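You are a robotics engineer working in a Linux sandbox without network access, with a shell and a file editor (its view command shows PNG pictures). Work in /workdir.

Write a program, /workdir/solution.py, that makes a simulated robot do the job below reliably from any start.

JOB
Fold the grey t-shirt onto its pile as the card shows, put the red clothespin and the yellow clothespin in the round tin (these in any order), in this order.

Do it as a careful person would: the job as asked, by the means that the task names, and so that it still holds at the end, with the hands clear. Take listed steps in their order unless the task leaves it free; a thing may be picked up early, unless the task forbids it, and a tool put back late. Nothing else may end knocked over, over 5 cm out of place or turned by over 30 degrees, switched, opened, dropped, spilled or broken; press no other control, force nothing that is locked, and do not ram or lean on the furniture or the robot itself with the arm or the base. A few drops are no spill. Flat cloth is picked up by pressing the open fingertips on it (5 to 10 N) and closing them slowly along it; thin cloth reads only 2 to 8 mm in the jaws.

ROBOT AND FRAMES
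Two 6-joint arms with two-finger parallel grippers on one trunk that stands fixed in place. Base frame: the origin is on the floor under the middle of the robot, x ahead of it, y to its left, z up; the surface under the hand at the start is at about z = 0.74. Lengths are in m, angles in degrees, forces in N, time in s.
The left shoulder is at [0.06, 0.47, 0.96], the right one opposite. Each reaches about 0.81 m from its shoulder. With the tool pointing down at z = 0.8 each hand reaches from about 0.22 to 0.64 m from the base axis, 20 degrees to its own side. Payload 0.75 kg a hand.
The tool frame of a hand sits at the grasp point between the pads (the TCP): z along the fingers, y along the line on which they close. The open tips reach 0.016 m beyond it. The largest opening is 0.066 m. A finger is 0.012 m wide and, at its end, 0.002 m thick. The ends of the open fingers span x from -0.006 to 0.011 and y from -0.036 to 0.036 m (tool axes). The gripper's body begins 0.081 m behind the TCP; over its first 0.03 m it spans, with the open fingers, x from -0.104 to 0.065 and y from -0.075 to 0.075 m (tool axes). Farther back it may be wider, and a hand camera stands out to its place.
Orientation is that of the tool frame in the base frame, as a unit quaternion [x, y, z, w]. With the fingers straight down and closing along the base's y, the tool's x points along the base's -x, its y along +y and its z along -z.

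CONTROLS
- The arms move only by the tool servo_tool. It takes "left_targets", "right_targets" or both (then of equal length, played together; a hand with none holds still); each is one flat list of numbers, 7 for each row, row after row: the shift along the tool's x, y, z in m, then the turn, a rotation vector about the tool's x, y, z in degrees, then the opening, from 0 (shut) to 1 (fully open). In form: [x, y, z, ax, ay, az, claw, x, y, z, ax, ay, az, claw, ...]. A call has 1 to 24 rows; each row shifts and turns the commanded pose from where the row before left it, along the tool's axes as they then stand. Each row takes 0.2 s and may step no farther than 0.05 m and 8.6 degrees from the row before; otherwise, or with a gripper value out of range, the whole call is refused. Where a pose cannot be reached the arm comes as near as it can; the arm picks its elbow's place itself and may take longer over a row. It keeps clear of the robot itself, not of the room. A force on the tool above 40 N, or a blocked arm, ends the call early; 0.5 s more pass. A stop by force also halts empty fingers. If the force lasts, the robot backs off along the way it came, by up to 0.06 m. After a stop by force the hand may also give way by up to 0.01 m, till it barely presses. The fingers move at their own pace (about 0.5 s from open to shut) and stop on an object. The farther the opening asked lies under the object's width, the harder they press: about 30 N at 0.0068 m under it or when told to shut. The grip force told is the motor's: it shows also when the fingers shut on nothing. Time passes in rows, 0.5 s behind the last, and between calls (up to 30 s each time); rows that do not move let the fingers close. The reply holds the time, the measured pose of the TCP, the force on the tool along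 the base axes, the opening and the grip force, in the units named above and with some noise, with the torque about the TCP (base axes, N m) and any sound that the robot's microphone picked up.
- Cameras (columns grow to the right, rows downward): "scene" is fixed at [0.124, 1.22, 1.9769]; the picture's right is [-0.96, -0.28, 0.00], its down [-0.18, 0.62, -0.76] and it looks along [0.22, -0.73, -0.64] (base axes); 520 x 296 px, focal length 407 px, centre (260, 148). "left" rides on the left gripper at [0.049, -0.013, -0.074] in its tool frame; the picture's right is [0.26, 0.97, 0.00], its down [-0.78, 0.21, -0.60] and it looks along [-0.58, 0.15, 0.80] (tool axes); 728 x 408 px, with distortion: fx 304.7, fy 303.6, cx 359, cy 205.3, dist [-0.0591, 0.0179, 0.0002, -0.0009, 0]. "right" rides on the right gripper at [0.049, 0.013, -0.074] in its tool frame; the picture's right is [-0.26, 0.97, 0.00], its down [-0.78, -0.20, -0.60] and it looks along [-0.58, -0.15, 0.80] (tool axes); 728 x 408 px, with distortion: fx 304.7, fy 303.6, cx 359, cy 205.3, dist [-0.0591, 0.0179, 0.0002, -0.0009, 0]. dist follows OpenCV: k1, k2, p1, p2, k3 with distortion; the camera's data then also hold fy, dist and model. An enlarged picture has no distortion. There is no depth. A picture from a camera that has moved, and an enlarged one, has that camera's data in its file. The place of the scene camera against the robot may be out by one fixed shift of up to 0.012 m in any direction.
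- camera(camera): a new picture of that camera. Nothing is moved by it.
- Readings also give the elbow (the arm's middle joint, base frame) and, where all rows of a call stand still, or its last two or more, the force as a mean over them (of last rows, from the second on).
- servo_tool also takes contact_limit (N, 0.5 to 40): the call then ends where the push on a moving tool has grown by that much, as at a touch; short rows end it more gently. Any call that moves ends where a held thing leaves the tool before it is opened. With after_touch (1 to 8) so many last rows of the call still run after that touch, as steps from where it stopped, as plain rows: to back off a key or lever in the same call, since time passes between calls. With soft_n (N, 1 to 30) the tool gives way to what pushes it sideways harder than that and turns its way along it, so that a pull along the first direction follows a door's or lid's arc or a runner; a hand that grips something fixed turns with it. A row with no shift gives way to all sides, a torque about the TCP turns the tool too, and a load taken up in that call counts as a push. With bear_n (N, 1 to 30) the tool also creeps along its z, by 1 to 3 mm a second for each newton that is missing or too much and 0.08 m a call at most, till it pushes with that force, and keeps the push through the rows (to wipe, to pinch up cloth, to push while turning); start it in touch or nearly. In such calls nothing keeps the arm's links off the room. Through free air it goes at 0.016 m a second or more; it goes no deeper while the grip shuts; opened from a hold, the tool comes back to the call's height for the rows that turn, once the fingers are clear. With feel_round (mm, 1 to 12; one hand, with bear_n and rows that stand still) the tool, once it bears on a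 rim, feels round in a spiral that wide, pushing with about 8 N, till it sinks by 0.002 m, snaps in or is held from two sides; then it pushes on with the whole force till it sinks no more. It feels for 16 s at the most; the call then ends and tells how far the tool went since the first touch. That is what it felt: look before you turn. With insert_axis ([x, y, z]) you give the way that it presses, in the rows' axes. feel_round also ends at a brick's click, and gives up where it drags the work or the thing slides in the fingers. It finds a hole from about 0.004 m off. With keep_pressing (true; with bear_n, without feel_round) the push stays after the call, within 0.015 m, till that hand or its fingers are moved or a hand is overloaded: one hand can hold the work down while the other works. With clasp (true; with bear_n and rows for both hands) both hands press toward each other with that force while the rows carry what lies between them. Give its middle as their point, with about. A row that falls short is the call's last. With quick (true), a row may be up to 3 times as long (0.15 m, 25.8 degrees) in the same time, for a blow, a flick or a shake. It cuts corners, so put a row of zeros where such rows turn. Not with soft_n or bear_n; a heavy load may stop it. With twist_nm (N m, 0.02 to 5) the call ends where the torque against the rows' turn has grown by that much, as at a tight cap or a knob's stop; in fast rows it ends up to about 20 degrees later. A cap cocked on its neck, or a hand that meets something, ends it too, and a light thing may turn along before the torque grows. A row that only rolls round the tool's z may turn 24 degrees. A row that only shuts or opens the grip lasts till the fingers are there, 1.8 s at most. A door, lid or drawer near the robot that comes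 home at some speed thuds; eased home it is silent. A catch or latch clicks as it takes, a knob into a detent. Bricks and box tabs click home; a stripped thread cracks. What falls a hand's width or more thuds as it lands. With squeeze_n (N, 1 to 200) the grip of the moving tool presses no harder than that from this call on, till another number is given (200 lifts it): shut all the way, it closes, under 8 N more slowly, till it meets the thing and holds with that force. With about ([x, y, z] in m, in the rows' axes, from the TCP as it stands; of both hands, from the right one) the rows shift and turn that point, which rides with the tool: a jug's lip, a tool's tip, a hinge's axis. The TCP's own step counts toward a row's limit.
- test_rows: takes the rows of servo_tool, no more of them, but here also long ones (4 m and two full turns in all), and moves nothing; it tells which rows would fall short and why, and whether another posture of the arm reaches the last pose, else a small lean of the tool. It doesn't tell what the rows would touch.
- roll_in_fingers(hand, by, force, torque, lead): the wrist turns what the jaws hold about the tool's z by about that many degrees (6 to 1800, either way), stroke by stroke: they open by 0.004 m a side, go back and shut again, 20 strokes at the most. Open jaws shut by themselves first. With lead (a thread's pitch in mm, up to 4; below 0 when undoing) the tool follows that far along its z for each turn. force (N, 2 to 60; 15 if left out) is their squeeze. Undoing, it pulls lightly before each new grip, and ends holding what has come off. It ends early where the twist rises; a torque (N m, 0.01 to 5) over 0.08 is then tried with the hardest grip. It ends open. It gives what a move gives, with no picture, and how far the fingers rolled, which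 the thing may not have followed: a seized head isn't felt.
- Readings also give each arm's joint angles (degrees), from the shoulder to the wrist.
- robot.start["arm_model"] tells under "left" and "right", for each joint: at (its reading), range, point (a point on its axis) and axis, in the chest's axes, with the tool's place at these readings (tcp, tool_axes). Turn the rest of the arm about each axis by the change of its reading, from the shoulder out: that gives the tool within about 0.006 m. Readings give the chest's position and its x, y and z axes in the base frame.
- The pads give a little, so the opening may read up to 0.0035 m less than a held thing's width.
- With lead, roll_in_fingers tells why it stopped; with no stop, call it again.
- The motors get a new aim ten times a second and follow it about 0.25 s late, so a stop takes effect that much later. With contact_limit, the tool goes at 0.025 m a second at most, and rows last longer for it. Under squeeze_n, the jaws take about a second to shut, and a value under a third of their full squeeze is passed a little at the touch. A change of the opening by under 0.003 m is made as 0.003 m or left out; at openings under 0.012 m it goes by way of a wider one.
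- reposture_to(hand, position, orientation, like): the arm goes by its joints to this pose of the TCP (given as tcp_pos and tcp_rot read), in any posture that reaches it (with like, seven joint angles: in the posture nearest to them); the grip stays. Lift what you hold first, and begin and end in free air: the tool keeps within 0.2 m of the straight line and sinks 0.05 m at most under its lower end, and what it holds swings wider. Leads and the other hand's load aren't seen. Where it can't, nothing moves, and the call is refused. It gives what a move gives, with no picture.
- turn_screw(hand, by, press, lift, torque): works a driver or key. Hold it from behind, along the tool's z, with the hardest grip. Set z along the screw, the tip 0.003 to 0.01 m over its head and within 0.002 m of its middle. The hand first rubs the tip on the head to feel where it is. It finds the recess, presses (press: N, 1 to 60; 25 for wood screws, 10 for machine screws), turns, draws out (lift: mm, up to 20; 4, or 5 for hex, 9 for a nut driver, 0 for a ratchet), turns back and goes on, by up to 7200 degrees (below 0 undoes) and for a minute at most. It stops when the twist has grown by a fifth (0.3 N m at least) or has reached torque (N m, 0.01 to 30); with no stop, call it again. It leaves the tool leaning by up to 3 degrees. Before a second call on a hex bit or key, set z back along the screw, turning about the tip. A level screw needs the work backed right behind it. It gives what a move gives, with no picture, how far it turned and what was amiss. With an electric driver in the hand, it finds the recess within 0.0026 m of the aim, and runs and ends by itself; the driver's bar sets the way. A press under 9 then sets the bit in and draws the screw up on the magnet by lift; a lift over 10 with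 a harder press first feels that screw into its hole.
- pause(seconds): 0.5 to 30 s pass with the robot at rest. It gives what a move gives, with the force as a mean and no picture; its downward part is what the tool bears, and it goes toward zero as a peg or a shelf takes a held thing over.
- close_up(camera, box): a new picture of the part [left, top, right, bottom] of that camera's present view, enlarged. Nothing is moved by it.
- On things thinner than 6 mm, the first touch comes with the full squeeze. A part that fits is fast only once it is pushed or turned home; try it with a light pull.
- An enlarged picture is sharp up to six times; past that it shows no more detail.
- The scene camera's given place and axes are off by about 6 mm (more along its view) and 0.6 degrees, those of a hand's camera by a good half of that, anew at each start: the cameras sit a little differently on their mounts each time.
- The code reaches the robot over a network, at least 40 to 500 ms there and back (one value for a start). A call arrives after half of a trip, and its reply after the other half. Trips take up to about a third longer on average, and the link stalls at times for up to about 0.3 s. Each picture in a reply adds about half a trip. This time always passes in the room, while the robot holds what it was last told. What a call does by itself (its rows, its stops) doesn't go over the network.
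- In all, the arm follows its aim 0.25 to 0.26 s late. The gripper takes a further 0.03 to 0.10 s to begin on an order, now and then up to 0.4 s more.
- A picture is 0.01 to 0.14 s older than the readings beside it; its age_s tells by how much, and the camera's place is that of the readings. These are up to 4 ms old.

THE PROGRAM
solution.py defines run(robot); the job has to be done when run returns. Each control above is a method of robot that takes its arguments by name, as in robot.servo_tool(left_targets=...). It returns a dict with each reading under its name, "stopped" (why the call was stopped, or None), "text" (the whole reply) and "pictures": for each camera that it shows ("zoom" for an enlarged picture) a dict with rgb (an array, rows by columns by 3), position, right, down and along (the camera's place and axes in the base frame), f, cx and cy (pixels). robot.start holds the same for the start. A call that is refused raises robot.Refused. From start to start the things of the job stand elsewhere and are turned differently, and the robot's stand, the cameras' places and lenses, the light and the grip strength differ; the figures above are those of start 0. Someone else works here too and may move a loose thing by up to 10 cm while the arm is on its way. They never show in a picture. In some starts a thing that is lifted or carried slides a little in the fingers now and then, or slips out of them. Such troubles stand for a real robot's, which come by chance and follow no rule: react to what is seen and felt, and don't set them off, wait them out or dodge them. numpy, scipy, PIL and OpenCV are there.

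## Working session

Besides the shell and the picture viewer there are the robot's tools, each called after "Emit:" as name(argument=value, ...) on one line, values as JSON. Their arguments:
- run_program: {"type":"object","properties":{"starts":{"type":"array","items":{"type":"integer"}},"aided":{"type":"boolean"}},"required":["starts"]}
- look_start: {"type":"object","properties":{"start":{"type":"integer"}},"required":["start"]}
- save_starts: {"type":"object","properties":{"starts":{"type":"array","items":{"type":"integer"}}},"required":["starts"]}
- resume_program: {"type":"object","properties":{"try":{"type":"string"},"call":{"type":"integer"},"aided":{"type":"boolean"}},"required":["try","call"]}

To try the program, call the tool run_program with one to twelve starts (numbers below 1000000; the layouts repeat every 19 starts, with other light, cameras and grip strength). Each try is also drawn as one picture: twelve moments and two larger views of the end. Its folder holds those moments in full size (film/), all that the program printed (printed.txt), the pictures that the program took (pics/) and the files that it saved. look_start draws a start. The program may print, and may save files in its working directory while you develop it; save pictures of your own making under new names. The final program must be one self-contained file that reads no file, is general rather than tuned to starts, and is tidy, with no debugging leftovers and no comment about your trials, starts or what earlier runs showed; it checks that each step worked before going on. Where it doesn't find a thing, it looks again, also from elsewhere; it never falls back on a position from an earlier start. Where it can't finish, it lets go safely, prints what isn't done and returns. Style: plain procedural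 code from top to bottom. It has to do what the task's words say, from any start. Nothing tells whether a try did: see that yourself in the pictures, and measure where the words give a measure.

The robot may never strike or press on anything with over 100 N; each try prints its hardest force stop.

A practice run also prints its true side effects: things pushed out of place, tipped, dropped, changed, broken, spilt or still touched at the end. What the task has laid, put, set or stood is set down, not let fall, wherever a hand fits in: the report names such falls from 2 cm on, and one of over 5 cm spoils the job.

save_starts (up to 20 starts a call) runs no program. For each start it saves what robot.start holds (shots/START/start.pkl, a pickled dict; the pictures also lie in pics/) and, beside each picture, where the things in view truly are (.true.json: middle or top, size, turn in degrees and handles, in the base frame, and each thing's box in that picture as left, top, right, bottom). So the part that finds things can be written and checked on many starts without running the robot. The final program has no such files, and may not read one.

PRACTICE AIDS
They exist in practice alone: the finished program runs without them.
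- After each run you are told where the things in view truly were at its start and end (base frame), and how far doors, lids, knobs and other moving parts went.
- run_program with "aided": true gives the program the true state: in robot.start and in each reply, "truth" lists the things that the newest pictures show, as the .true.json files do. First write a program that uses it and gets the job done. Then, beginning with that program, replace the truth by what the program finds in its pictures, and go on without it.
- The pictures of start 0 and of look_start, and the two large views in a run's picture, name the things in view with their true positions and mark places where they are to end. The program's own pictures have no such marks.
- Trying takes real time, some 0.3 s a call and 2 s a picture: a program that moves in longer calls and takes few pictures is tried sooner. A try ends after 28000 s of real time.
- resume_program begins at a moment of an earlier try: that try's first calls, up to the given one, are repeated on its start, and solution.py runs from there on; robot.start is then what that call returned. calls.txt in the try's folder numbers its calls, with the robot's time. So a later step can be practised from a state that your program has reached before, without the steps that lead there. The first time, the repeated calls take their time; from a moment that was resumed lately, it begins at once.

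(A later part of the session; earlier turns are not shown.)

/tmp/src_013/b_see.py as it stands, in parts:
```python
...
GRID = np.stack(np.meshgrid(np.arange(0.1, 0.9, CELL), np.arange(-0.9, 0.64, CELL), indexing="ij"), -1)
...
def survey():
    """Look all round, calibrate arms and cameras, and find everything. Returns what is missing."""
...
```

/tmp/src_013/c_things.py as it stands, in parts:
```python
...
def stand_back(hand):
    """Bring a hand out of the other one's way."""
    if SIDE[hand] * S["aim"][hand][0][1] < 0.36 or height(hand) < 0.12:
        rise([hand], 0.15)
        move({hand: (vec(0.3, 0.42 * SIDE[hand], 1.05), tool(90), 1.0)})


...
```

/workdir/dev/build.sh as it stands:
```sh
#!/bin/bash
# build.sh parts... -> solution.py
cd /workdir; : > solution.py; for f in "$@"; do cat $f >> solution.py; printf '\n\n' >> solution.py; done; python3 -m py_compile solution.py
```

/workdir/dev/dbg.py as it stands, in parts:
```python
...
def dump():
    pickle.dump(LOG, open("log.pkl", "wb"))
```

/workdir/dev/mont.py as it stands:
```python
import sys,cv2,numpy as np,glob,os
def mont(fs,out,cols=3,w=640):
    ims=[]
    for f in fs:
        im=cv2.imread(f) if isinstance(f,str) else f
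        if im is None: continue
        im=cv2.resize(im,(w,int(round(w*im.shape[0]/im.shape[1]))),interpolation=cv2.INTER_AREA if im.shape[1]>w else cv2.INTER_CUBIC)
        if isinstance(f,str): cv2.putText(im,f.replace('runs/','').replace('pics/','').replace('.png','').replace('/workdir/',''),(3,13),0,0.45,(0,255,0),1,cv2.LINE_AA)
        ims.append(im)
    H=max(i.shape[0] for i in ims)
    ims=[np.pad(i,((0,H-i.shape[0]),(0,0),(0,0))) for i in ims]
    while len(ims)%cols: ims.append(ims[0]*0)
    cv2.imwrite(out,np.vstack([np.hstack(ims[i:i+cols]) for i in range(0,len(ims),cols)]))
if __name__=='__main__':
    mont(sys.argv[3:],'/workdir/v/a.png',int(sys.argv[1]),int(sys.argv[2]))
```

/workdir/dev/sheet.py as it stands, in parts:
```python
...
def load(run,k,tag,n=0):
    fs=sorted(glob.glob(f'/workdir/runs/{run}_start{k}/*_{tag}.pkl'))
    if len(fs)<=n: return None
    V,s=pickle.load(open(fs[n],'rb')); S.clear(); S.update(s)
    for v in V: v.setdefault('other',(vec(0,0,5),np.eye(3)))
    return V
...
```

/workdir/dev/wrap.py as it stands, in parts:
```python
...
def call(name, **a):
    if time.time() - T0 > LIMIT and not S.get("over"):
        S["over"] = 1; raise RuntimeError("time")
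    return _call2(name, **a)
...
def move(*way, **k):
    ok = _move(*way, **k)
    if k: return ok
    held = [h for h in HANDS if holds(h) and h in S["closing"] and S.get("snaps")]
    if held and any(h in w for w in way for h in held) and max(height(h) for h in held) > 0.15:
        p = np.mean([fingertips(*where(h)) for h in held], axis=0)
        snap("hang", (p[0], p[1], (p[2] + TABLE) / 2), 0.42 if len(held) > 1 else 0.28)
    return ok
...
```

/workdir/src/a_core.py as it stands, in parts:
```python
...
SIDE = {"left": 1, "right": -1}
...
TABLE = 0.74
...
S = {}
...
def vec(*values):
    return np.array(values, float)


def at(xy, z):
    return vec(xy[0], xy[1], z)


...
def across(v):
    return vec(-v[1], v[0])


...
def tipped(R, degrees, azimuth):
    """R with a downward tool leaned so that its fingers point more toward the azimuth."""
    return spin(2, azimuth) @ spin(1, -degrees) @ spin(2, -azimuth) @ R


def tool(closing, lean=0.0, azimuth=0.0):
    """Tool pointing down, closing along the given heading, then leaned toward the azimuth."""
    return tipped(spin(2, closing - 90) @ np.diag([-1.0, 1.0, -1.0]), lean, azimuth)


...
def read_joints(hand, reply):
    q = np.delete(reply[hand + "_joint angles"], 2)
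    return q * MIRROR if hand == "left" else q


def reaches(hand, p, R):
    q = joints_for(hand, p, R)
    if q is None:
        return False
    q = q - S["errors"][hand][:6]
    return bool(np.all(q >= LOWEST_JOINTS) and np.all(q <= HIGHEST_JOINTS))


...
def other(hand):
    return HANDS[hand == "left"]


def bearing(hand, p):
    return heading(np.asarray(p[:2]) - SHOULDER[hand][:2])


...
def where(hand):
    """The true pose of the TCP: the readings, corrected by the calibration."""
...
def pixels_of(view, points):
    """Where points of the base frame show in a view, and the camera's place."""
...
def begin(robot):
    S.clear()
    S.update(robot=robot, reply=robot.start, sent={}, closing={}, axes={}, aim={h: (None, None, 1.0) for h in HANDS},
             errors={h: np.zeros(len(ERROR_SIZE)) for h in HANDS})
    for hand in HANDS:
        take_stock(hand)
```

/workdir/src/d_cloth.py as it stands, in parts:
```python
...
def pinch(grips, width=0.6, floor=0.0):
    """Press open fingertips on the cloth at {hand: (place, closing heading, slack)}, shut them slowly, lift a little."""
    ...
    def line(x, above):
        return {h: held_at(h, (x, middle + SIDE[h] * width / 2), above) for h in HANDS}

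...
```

View /workdir/v/a.png

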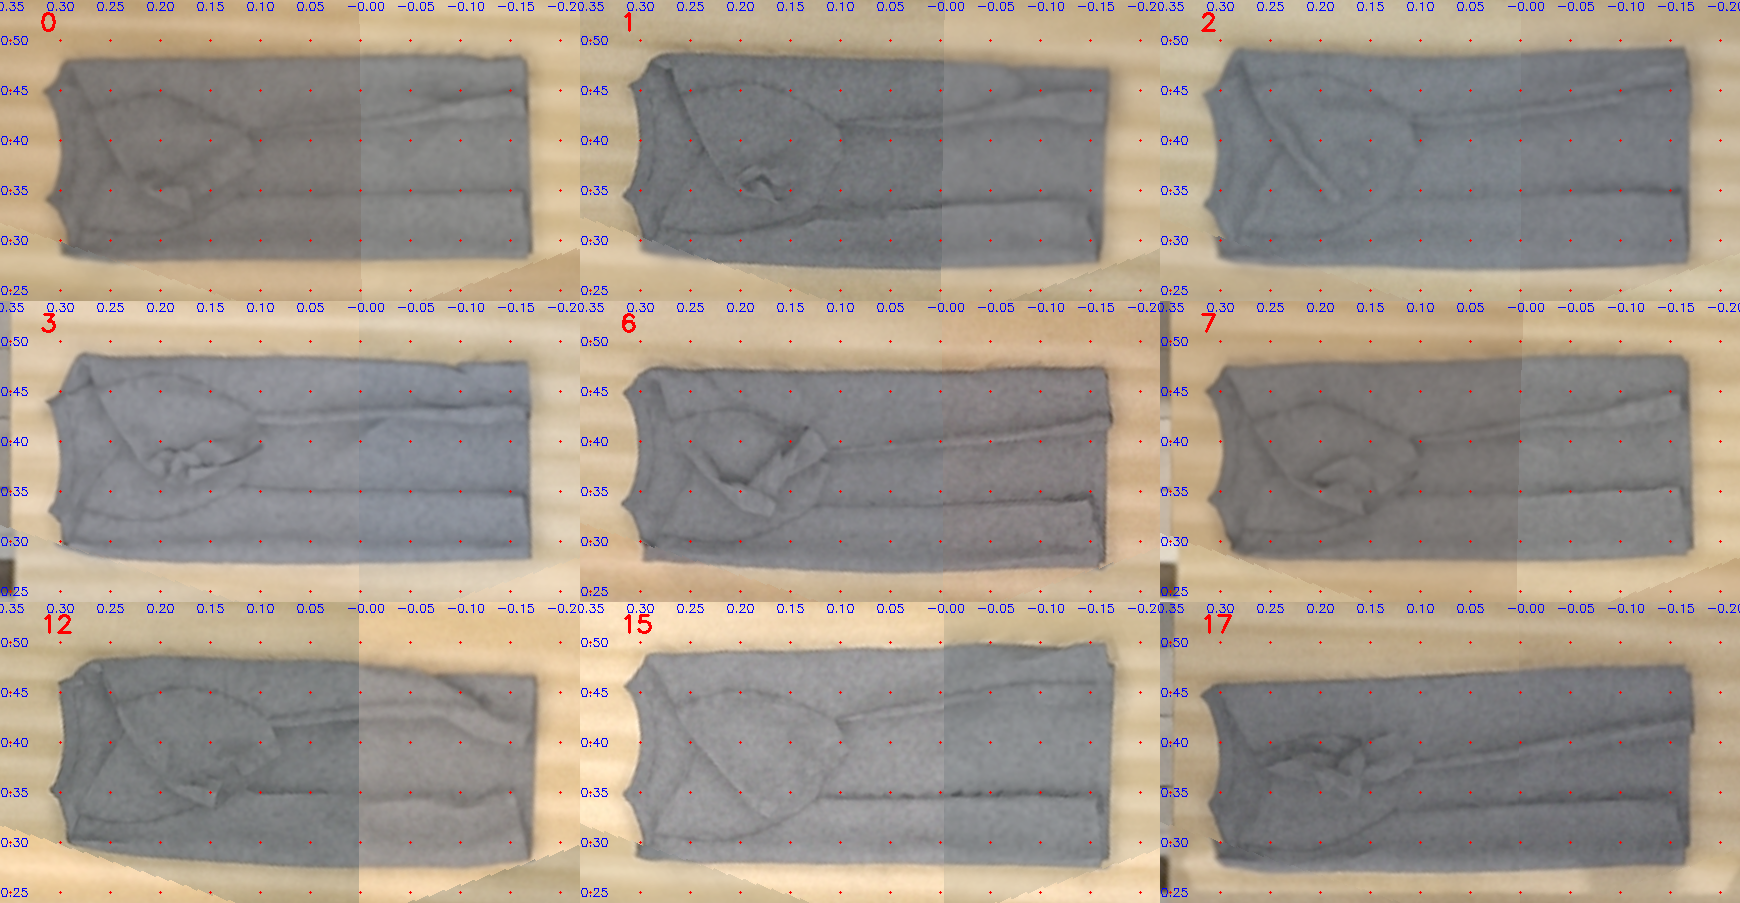

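```bash
cd /workdir
cat > dev/x_stereo.py <<'E'
import os, pickle
def zoom_view(hand, xy, z, more, swing):
    azimuth = bearing(hand, xy)
    def pose(lean):
        R = tipped(tool(azimuth + 90, lean, azimuth), swing, azimuth + 90)
        return at(xy, z) - R @ (0.65 * vec(-0.225, 0.103 * SIDE[hand], 0.969) + vec(0.049, -0.013 * SIDE[hand], -0.074)), R
    lean = next((l for l in range(-16, 60, 2) if reaches(hand, *pose(l))), 60) + more
    move({hand: (*pose(lean), 1.0)}, {"rows": 2})
    u = 364 + 19 * SIDE[hand]
    picture = call("close_up", camera=hand, box=[u - 150, 0, u + 150, 168])["pictures"]["zoom"]
    return {"hand": hand, "picture": picture, "joints": read_joints(hand, S["reply"]), "lean": lean, "other": where(other(hand))}
def run(robot):
    begin(robot); survey()
    out = {}
    for name, xy, z in (("pile", S["pile"]["middle"], 0.79), ("heap", GRID[S["heap"]].mean(0), 0.76)):
        stand_back("left")
        out[name] = [zoom_view("right", xy, z, *a) for a in ((0, -10), (0, 10), (16, 0))]
        print(name, xy, [v["lean"] for v in out[name]], {k: np.round(v, 3) for k, v in out[name][0]["picture"].items() if k not in ("rgb", "model", "camera") and not isinstance(v, str)})
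    pickle.dump((out, {k: v for k, v in S.items() if k not in ("robot", "reply")}), open("stereo.pkl", "wb"))
E
dev/build.sh src/[a-c]_*.py dev/x_stereo.py
```

```text
(no output)
```

Emit:
run_program(starts=[2,7,11,15], aided=true)

```text
start 2: the program ran to its end; ended at 57 s after 43 calls; force stops 0; side effects: none; picture: runs/015_start2/film.png
truly, at the start (base frame, m): grey t-shirt middle [0.495, -0.274, 0.766], its own corners (two of the hem, then the upper outer ends) [[0.436, -0.276, 0.746], [0.477, -0.242, 0.742], [0.492, -0.309, 0.741], [0.547, -0.138, 0.747]], the middle of its top edge [0.547, -0.253, 0.742], 21% lying open; red clothespin middle [0.245, 0.158, 0.745], turned -81.0 degrees; tin top [0.387, 0.241, 0.744], turned -25.0 degrees; yellow clothespin middle [0.369, -0.013, 0.745], turned 39.0 degrees; round tin middle [0.387, 0.241, 0.765], turned -25.0 degrees
truly, at the end (base frame, m): grey t-shirt middle [0.495, -0.274, 0.766], its own corners (two of the hem, then the upper outer ends) [[0.436, -0.276, 0.746], [0.477, -0.242, 0.742], [0.492, -0.309, 0.741], [0.547, -0.138, 0.747]], the middle of its top edge [0.547, -0.253, 0.742], 21% lying open; red clothespin middle [0.245, 0.158, 0.745], turned -81.0 degrees; tin top [0.387, 0.241, 0.744], turned -25.0 degrees; yellow clothespin middle [0.369, -0.013, 0.745], turned 39.0 degrees; round tin middle [0.387, 0.241, 0.765], turned -25.0 degrees
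pile [ 0.46608154 -0.6782663 ] [20, 20, 34] {'position': array([ 0.223, -0.374,  1.315]), 'right': array([ 0.663,  0.746, -0.056]), 'down': array([ 0.448, -0.336,  0.828]), 'along': array([ 0.599, -0.574, -0.558]), 'f': np.float64(707.0), 'cx': np.float64(397.2), 'cy': np.float64(495.5), 'age_s': np.float64(0.038)}
heap [ 0.49336049 -0.27152363] [14, 14, 30] {'position': array([ 0.154, -0.242,  1.317]), 'right': array([-0.161,  0.983, -0.085]), 'down': array([0.608, 0.167, 0.776]), 'along': array([ 0.777,  0.073, -0.625]), 'f': np.float64(707.0), 'cx': np.float64(397.2), 'cy': np.float64(495.5), 'age_s': np.float64(0.028)}

start 7: the program ran to its end; ended at 60 s after 44 calls; force stops 0; side effects: none; picture: runs/015_start7/film.png
truly, at the start (base frame, m): grey t-shirt middle [0.521, -0.232, 0.766], its own corners (two of the hem, then the upper outer ends) [[0.463, -0.248, 0.746], [0.495, -0.205, 0.742], [0.526, -0.266, 0.741], [0.537, -0.087, 0.747]], the middle of its top edge [0.565, -0.199, 0.742], 21% lying open; red clothespin middle [0.525, 0.098, 0.745], turned 32.0 degrees; tin top [0.527, -0.009, 0.744], turned -79.0 degrees; yellow clothespin middle [0.39, 0.082, 0.745], turned 57.0 degrees; round tin middle [0.527, -0.009, 0.765], turned -79.0 degrees
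truly, at the end (base frame, m): grey t-shirt middle [0.521, -0.232, 0.766], its own corners (two of the hem, then the upper outer ends) [[0.463, -0.248, 0.746], [0.495, -0.205, 0.742], [0.526, -0.266, 0.741], [0.537, -0.087, 0.747]], the middle of its top edge [0.565, -0.199, 0.742], 21% lying open; red clothespin middle [0.525, 0.098, 0.745], turned 32.0 degrees; tin top [0.527, -0.009, 0.744], turned -79.0 degrees; yellow clothespin middle [0.39, 0.082, 0.745], turned 57.0 degrees
pile [ 0.44256445 -0.60517974] [50, 60, 34] {'position': array([-0.064, -0.301,  1.068]), 'right': array([0.457, 0.888, 0.041]), 'down': array([ 0.035, -0.064,  0.997]), 'along': array([ 0.889, -0.455, -0.061]), 'f': np.float64(707.0), 'cx': np.float64(397.2), 'cy': np.float64(495.5), 'age_s': np.float64(0.027)}
heap [ 0.51109083 -0.22485346] [14, 14, 30] {'position': array([ 0.181, -0.22 ,  1.312]), 'right': array([-0.26 ,  0.96 , -0.108]), 'down': array([0.557, 0.24 , 0.795]), 'along': array([ 0.789,  0.147, -0.597]), 'f': np.float64(707.0), 'cx': np.float64(397.2), 'cy': np.float64(495.5), 'age_s': np.float64(0.025)}

start 11: the program ran to its end; ended at 61 s after 44 calls; force stops 0; side effects: none; picture: runs/015_start11/film.png
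truly, at the start (base frame, m): grey t-shirt middle [0.633, -0.266, 0.766], its own corners (two of the hem, then the upper outer ends) [[0.584, -0.3, 0.746], [0.6, -0.249, 0.742], [0.65, -0.297, 0.741], [0.602, -0.123, 0.747]], the middle of its top edge [0.665, -0.22, 0.742], 20% lying open; red clothespin middle [0.403, 0.067, 0.745], turned 99.0 degrees; yellow clothespin middle [0.305, 0.034, 0.745], turned -60.0 degrees; folded grey t-shirt middle [0.492, -0.518, 0.771], turned -72.0 degrees; folded grey t-shirt middle [0.49, -0.509, 0.75], turned -75.0 degrees; round tin middle [0.675, 0.164, 0.765], turned -56.0 degrees
truly, at the end (base frame, m): grey t-shirt middle [0.633, -0.266, 0.766], its own corners (two of the hem, then the upper outer ends) [[0.584, -0.3, 0.746], [0.6, -0.249, 0.742], [0.65, -0.297, 0.741], [0.602, -0.123, 0.747]], the middle of its top edge [0.665, -0.22, 0.742], 20% lying open; red clothespin middle [0.403, 0.067, 0.745], turned 99.0 degrees; tin top [0.675, 0.164, 0.744], turned -56.0 degrees; yellow clothespin middle [0.305, 0.034, 0.745], turned -60.0 degrees
pile [ 0.49040484 -0.51566037] [50, 60, 34] {'position': array([-0.066, -0.338,  1.068]), 'right': array([0.215, 0.976, 0.047]), 'down': array([-0.006, -0.046,  0.999]), 'along': array([ 0.977, -0.215, -0.004]), 'f': np.float64(707.0), 'cx': np.float64(397.2), 'cy': np.float64(495.5), 'age_s': np.float64(0.104)}
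heap [ 0.64079219 -0.26533276] [18, 16, 32] {'position': array([-0.024, -0.417,  1.101]), 'right': array([0.513, 0.858, 0.024]), 'down': array([ 0.838, -0.507,  0.202]), 'along': array([ 0.186, -0.083, -0.979]), 'f': np.float64(707.0), 'cx': np.float64(397.2), 'cy': np.float64(495.5), 'age_s': np.float64(0.078)}

start 15: the program ran to its end; ended at 75 s after 44 calls; force stops 0; side effects: none; picture: runs/015_start15/film.png
truly, at the start (base frame, m): grey t-shirt middle [0.487, -0.145, 0.766], its own corners (two of the hem, then the upper outer ends) [[0.446, -0.188, 0.746], [0.452, -0.134, 0.742], [0.51, -0.171, 0.741], [0.428, -0.011, 0.747]], the middle of its top edge [0.509, -0.094, 0.742], 20% lying open; red clothespin middle [0.473, 0.084, 0.745], turned -177.0 degrees; tin top [0.494, 0.266, 0.744], turned -67.0 degrees; yellow clothespin middle [0.316, 0.286, 0.745], turned -157.0 degrees; round tin middle [0.494, 0.266, 0.765], turned -67.0 degrees
truly, at the end (base frame, m): grey t-shirt middle [0.487, -0.145, 0.766], its own corners (two of the hem, then the upper outer ends) [[0.446, -0.188, 0.746], [0.452, -0.134, 0.742], [0.51, -0.171, 0.741], [0.428, -0.011, 0.747]], the middle of its top edge [0.509, -0.094, 0.742], 20% lying open; red clothespin middle [0.473, 0.084, 0.745], turned -177.0 degrees; tin top [0.494, 0.266, 0.744], turned -67.0 degrees; yellow clothespin middle [0.316, 0.286, 0.745], turned -157.0 degrees; round tin middle [0.494, 0.266, 0.765], turned -67.0 degrees
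pile [ 0.39363262 -0.5646917 ] [52, 60, 76] {'position': array([-0.137, -0.296,  1.047]), 'right': array([0.431, 0.902, 0.021]), 'down': array([ 0.004, -0.026,  1.   ]), 'along': array([ 0.902, -0.431, -0.015]), 'f': np.float64(707.0), 'cx': np.float64(397.2), 'cy': np.float64(495.5), 'age_s': np.float64(0.03)}
heap [ 0.48000802 -0.13881127] [14, 14, 30] {'position': array([ 0.15 , -0.193,  1.309]), 'right': array([-0.411,  0.905, -0.108]), 'down': array([0.534, 0.335, 0.776]), 'along': array([ 0.739,  0.261, -0.622]), 'f': np.float64(707.0), 'cx': np.float64(397.2), 'cy': np.float64(495.5), 'age_s': np.float64(0.054)}
```

```bash
cd /workdir; python - <<'E'
import pickle,sys,cv2,numpy as np
sys.path.insert(0,'dev')
from mont import mont
ims=[]
for k in (2,7,11,15):
    out,st=pickle.load(open(f'runs/015_start{k}/stereo.pkl','rb'))
    ims+=[out['pile'][2]['picture']['rgb'][...,::-1].copy(),out['heap'][0]['picture']['rgb'][...,::-1].copy()]
    print(out['pile'][0]['picture'].keys(), ims[-1].shape)
mont(ims,'v/a.png',2,728)
E
```

```text
dict_keys(['position', 'right', 'down', 'along', 'f', 'cx', 'cy', 'age_s', 'rgb']) (409, 728, 3)
dict_keys(['position', 'right', 'down', 'along', 'f', 'cx', 'cy', 'age_s', 'rgb']) (409, 728, 3)
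dict_keys(['position', 'right', 'down', 'along', 'f', 'cx', 'cy', 'age_s', 'rgb']) (409, 728, 3)
dict_keys(['position', 'right', 'down', 'along', 'f', 'cx', 'cy', 'age_s', 'rgb']) (409, 728, 3)
```

View /workdir/v/a.png

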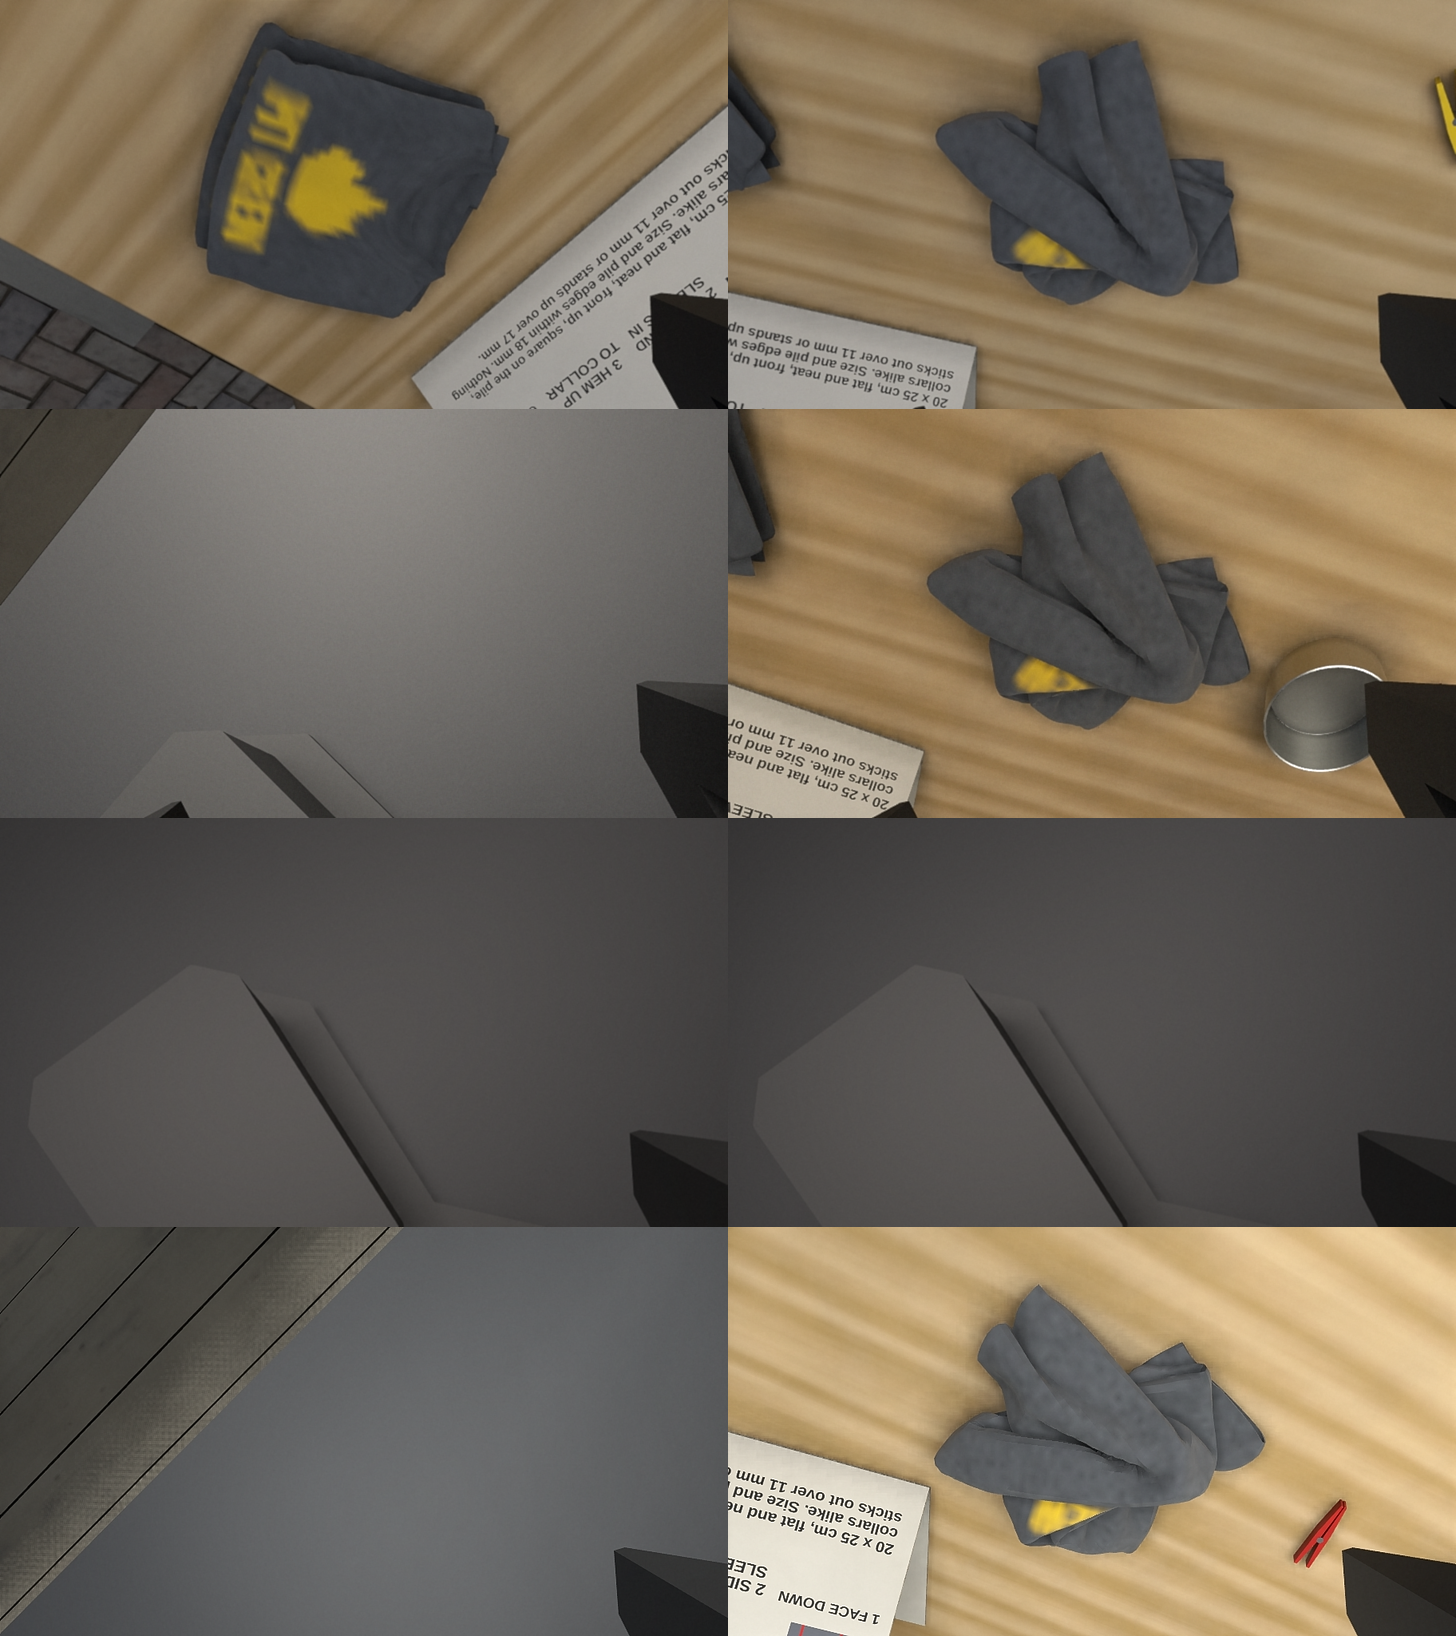

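```bash
cd /workdir; cat dev/sheet.py | head -30; cat > dev/st1.py <<'E'
import sys,pickle,time; sys.path.insert(0,'/workdir/dev')
from big import *
def laid(view,points,shift=(0,0)):
    px,_=pixels_of(view,points)
    return cv2.remap(view['grain'],px+np.float32(shift),None,cv2.INTER_LINEAR)
def relief(views,middle,way,z0,res=0.0015,half=0.16):
    steps=np.arange(-half,half,res)
    xy=middle+steps[::-1,None,None]*way+steps[None,::-1,None]*across(way)
    level=lambda z: np.dstack([xy,np.full(xy.shape[:2],z)])
    for v in views:
        v['picture'].setdefault('dist',[0]*5); v['picture'].setdefault('fy',v['picture']['f'])
        g=np.log(v['picture']['rgb'].astype(np.float32).mean(2)+5)
        g=cv2.GaussianBlur(g,(0,0),1.0)-cv2.GaussianBlur(g,(0,0),4.0)
        v['grain']=g/np.sqrt(cv2.GaussianBlur(g*g,(0,0),3.0)+1e-5)
    zs=np.arange(TABLE-.01,TABLE+.125,0.003)
    pix=[[pixels_of(v,level(z))[0] for z in zs] for v in views]
    def stack(i,shift=(0,0),every=1): return np.array([cv2.remap(views[i]['grain'],p[::every,::every]+np.float32(shift),None,cv2.INTER_LINEAR) for p in pix[i]])
    def blur(a,s): return np.array([cv2.GaussianBlur(x,(0,0),s) for x in a])
    st=[stack(0)]; small=[stack(0,every=2)]
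    for i in range(1,len(views)):
        best=(0,0)
        for stepsize in (3,1):
            cand=[(best[0]+a*stepsize,best[1]+b*stepsize) for a in (-2,-1,0,1,2) for b in (-2,-1,0,1,2)]
            sc=[blur(sum(small)*stack(i,c,2),3).max(0)[20:-20,20:-20].mean()-2e-4*np.hypot(*c) for c in cand]
            best=cand[int(np.argmax(sc))]
        print('shift',best,round(max(sc),3)); st.append(stack(i,best)); small.append(stack(i,best,2))
    score=sum(a*b for a,b in itertools.combinations(st,2))/3
    score=blur(score,3.0)
    H=zs[score.argmax(0)]; H=cv2.medianBlur(H.astype(np.float32),5)
    rgb=cv2.remap(views[0]['picture']['rgb'],pixels_of(views[0],np.dstack([xy,H]))[0],None,cv2.INTER_LINEAR)
    return H,score.max(0),rgb
if __name__=='__main__':
    ims=[]
    for k,name in ((2,'pile'),(2,'heap'),(7,'heap'),(15,'heap')):
        out,st=pickle.load(open(f'/workdir/runs/015_start{k}/stereo.pkl','rb')); S.clear(); S.update(st)
        m=S['pile']['middle'] if name=='pile' else GRID[S['heap']].mean(0)
        t=time.time(); H,c,rgb=relief(out[name],m,S['pile']['collar'],.78); print(time.time()-t, np.percentile(H[60:-60,60:-60],(5,50,99)))
        ims+=[rgb[...,::-1].copy(),cv2.applyColorMap(np.clip((H-.73)/.12*255,0,255).astype(np.uint8),cv2.COLORMAP_TURBO),cv2.cvtColor(np.clip(c*255,0,255).astype(np.uint8),cv2.COLOR_GRAY2BGR)]
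    mont(ims,'/workdir/v/a.png',6,320)
E
python dev/st1.py
```

```text
"""sheet.py run tags starts : charts of kept views"""
exec(open('/workdir/dev/ld.py').read())
def load(run,k,tag,n=0):
    fs=sorted(glob.glob(f'/workdir/runs/{run}_start{k}/*_{tag}.pkl'))
    if len(fs)<=n: return None
    V,s=pickle.load(open(fs[n],'rb')); S.clear(); S.update(s)
    for v in V: v.setdefault('other',(vec(0,0,5),np.eye(3)))
    return V
def tile(run,k,tag,n=0,box=(.14,.74,-.36,.40),gain=1.6):
    V=load(run,k,tag,n)
    if V is None: return np.zeros((int((box[1]-box[0])/CELL),int((box[3]-box[2])/CELL),3),np.uint8)
    sh=find_shirt(V); c=merged([chart(v,TABLE+.004) for v in V]); im=np.ascontiguousarray(255*(c['rgb']/255)**(1/gain)*c['seen'][...,None])
    if sh: draw(im,outline(sh['mask']),(0,255,255))
    t=[t for t in S.get('truth',[]) if t['name']=='grey t-shirt']
    if t and 'own_corners' in t[0]:
        for p,col in zip(t[0]['own_corners']+[t[0]['neck']],[(255,0,0),(0,0,255),(0,200,255),(255,120,0),(0,255,0)]): dot(im,p[:2],col)
    return show(im,f'{k} {tag}',box)
if __name__=='__main__':
    run,tags,ks=sys.argv[1],sys.argv[2].split(','),sys.argv[3].split(',')
    w=int(sys.argv[4]) if len(sys.argv)>4 else 380
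    mont([tile(run,k,t) for k in ks for t in tags],'/workdir/v/a.png',len(tags) if len(tags)>2 else 4,w)
shift (-4, 3) 0.576
shift (-4, 3) 1.216
1.5018503665924072 [0.745 0.778 0.852]
shift (1, 0) 0.386
shift (1, -1) 0.826
1.4576005935668945 [0.757 0.799 0.859]
shift (-7, 3) 0.384
shift (-7, -4) 0.686
1.512436866760254 [0.754 0.811 0.862]
shift (5, -2) 0.451
shift (3, 5) 0.829
1.4866812229156494 [0.751 0.79  0.862]
```

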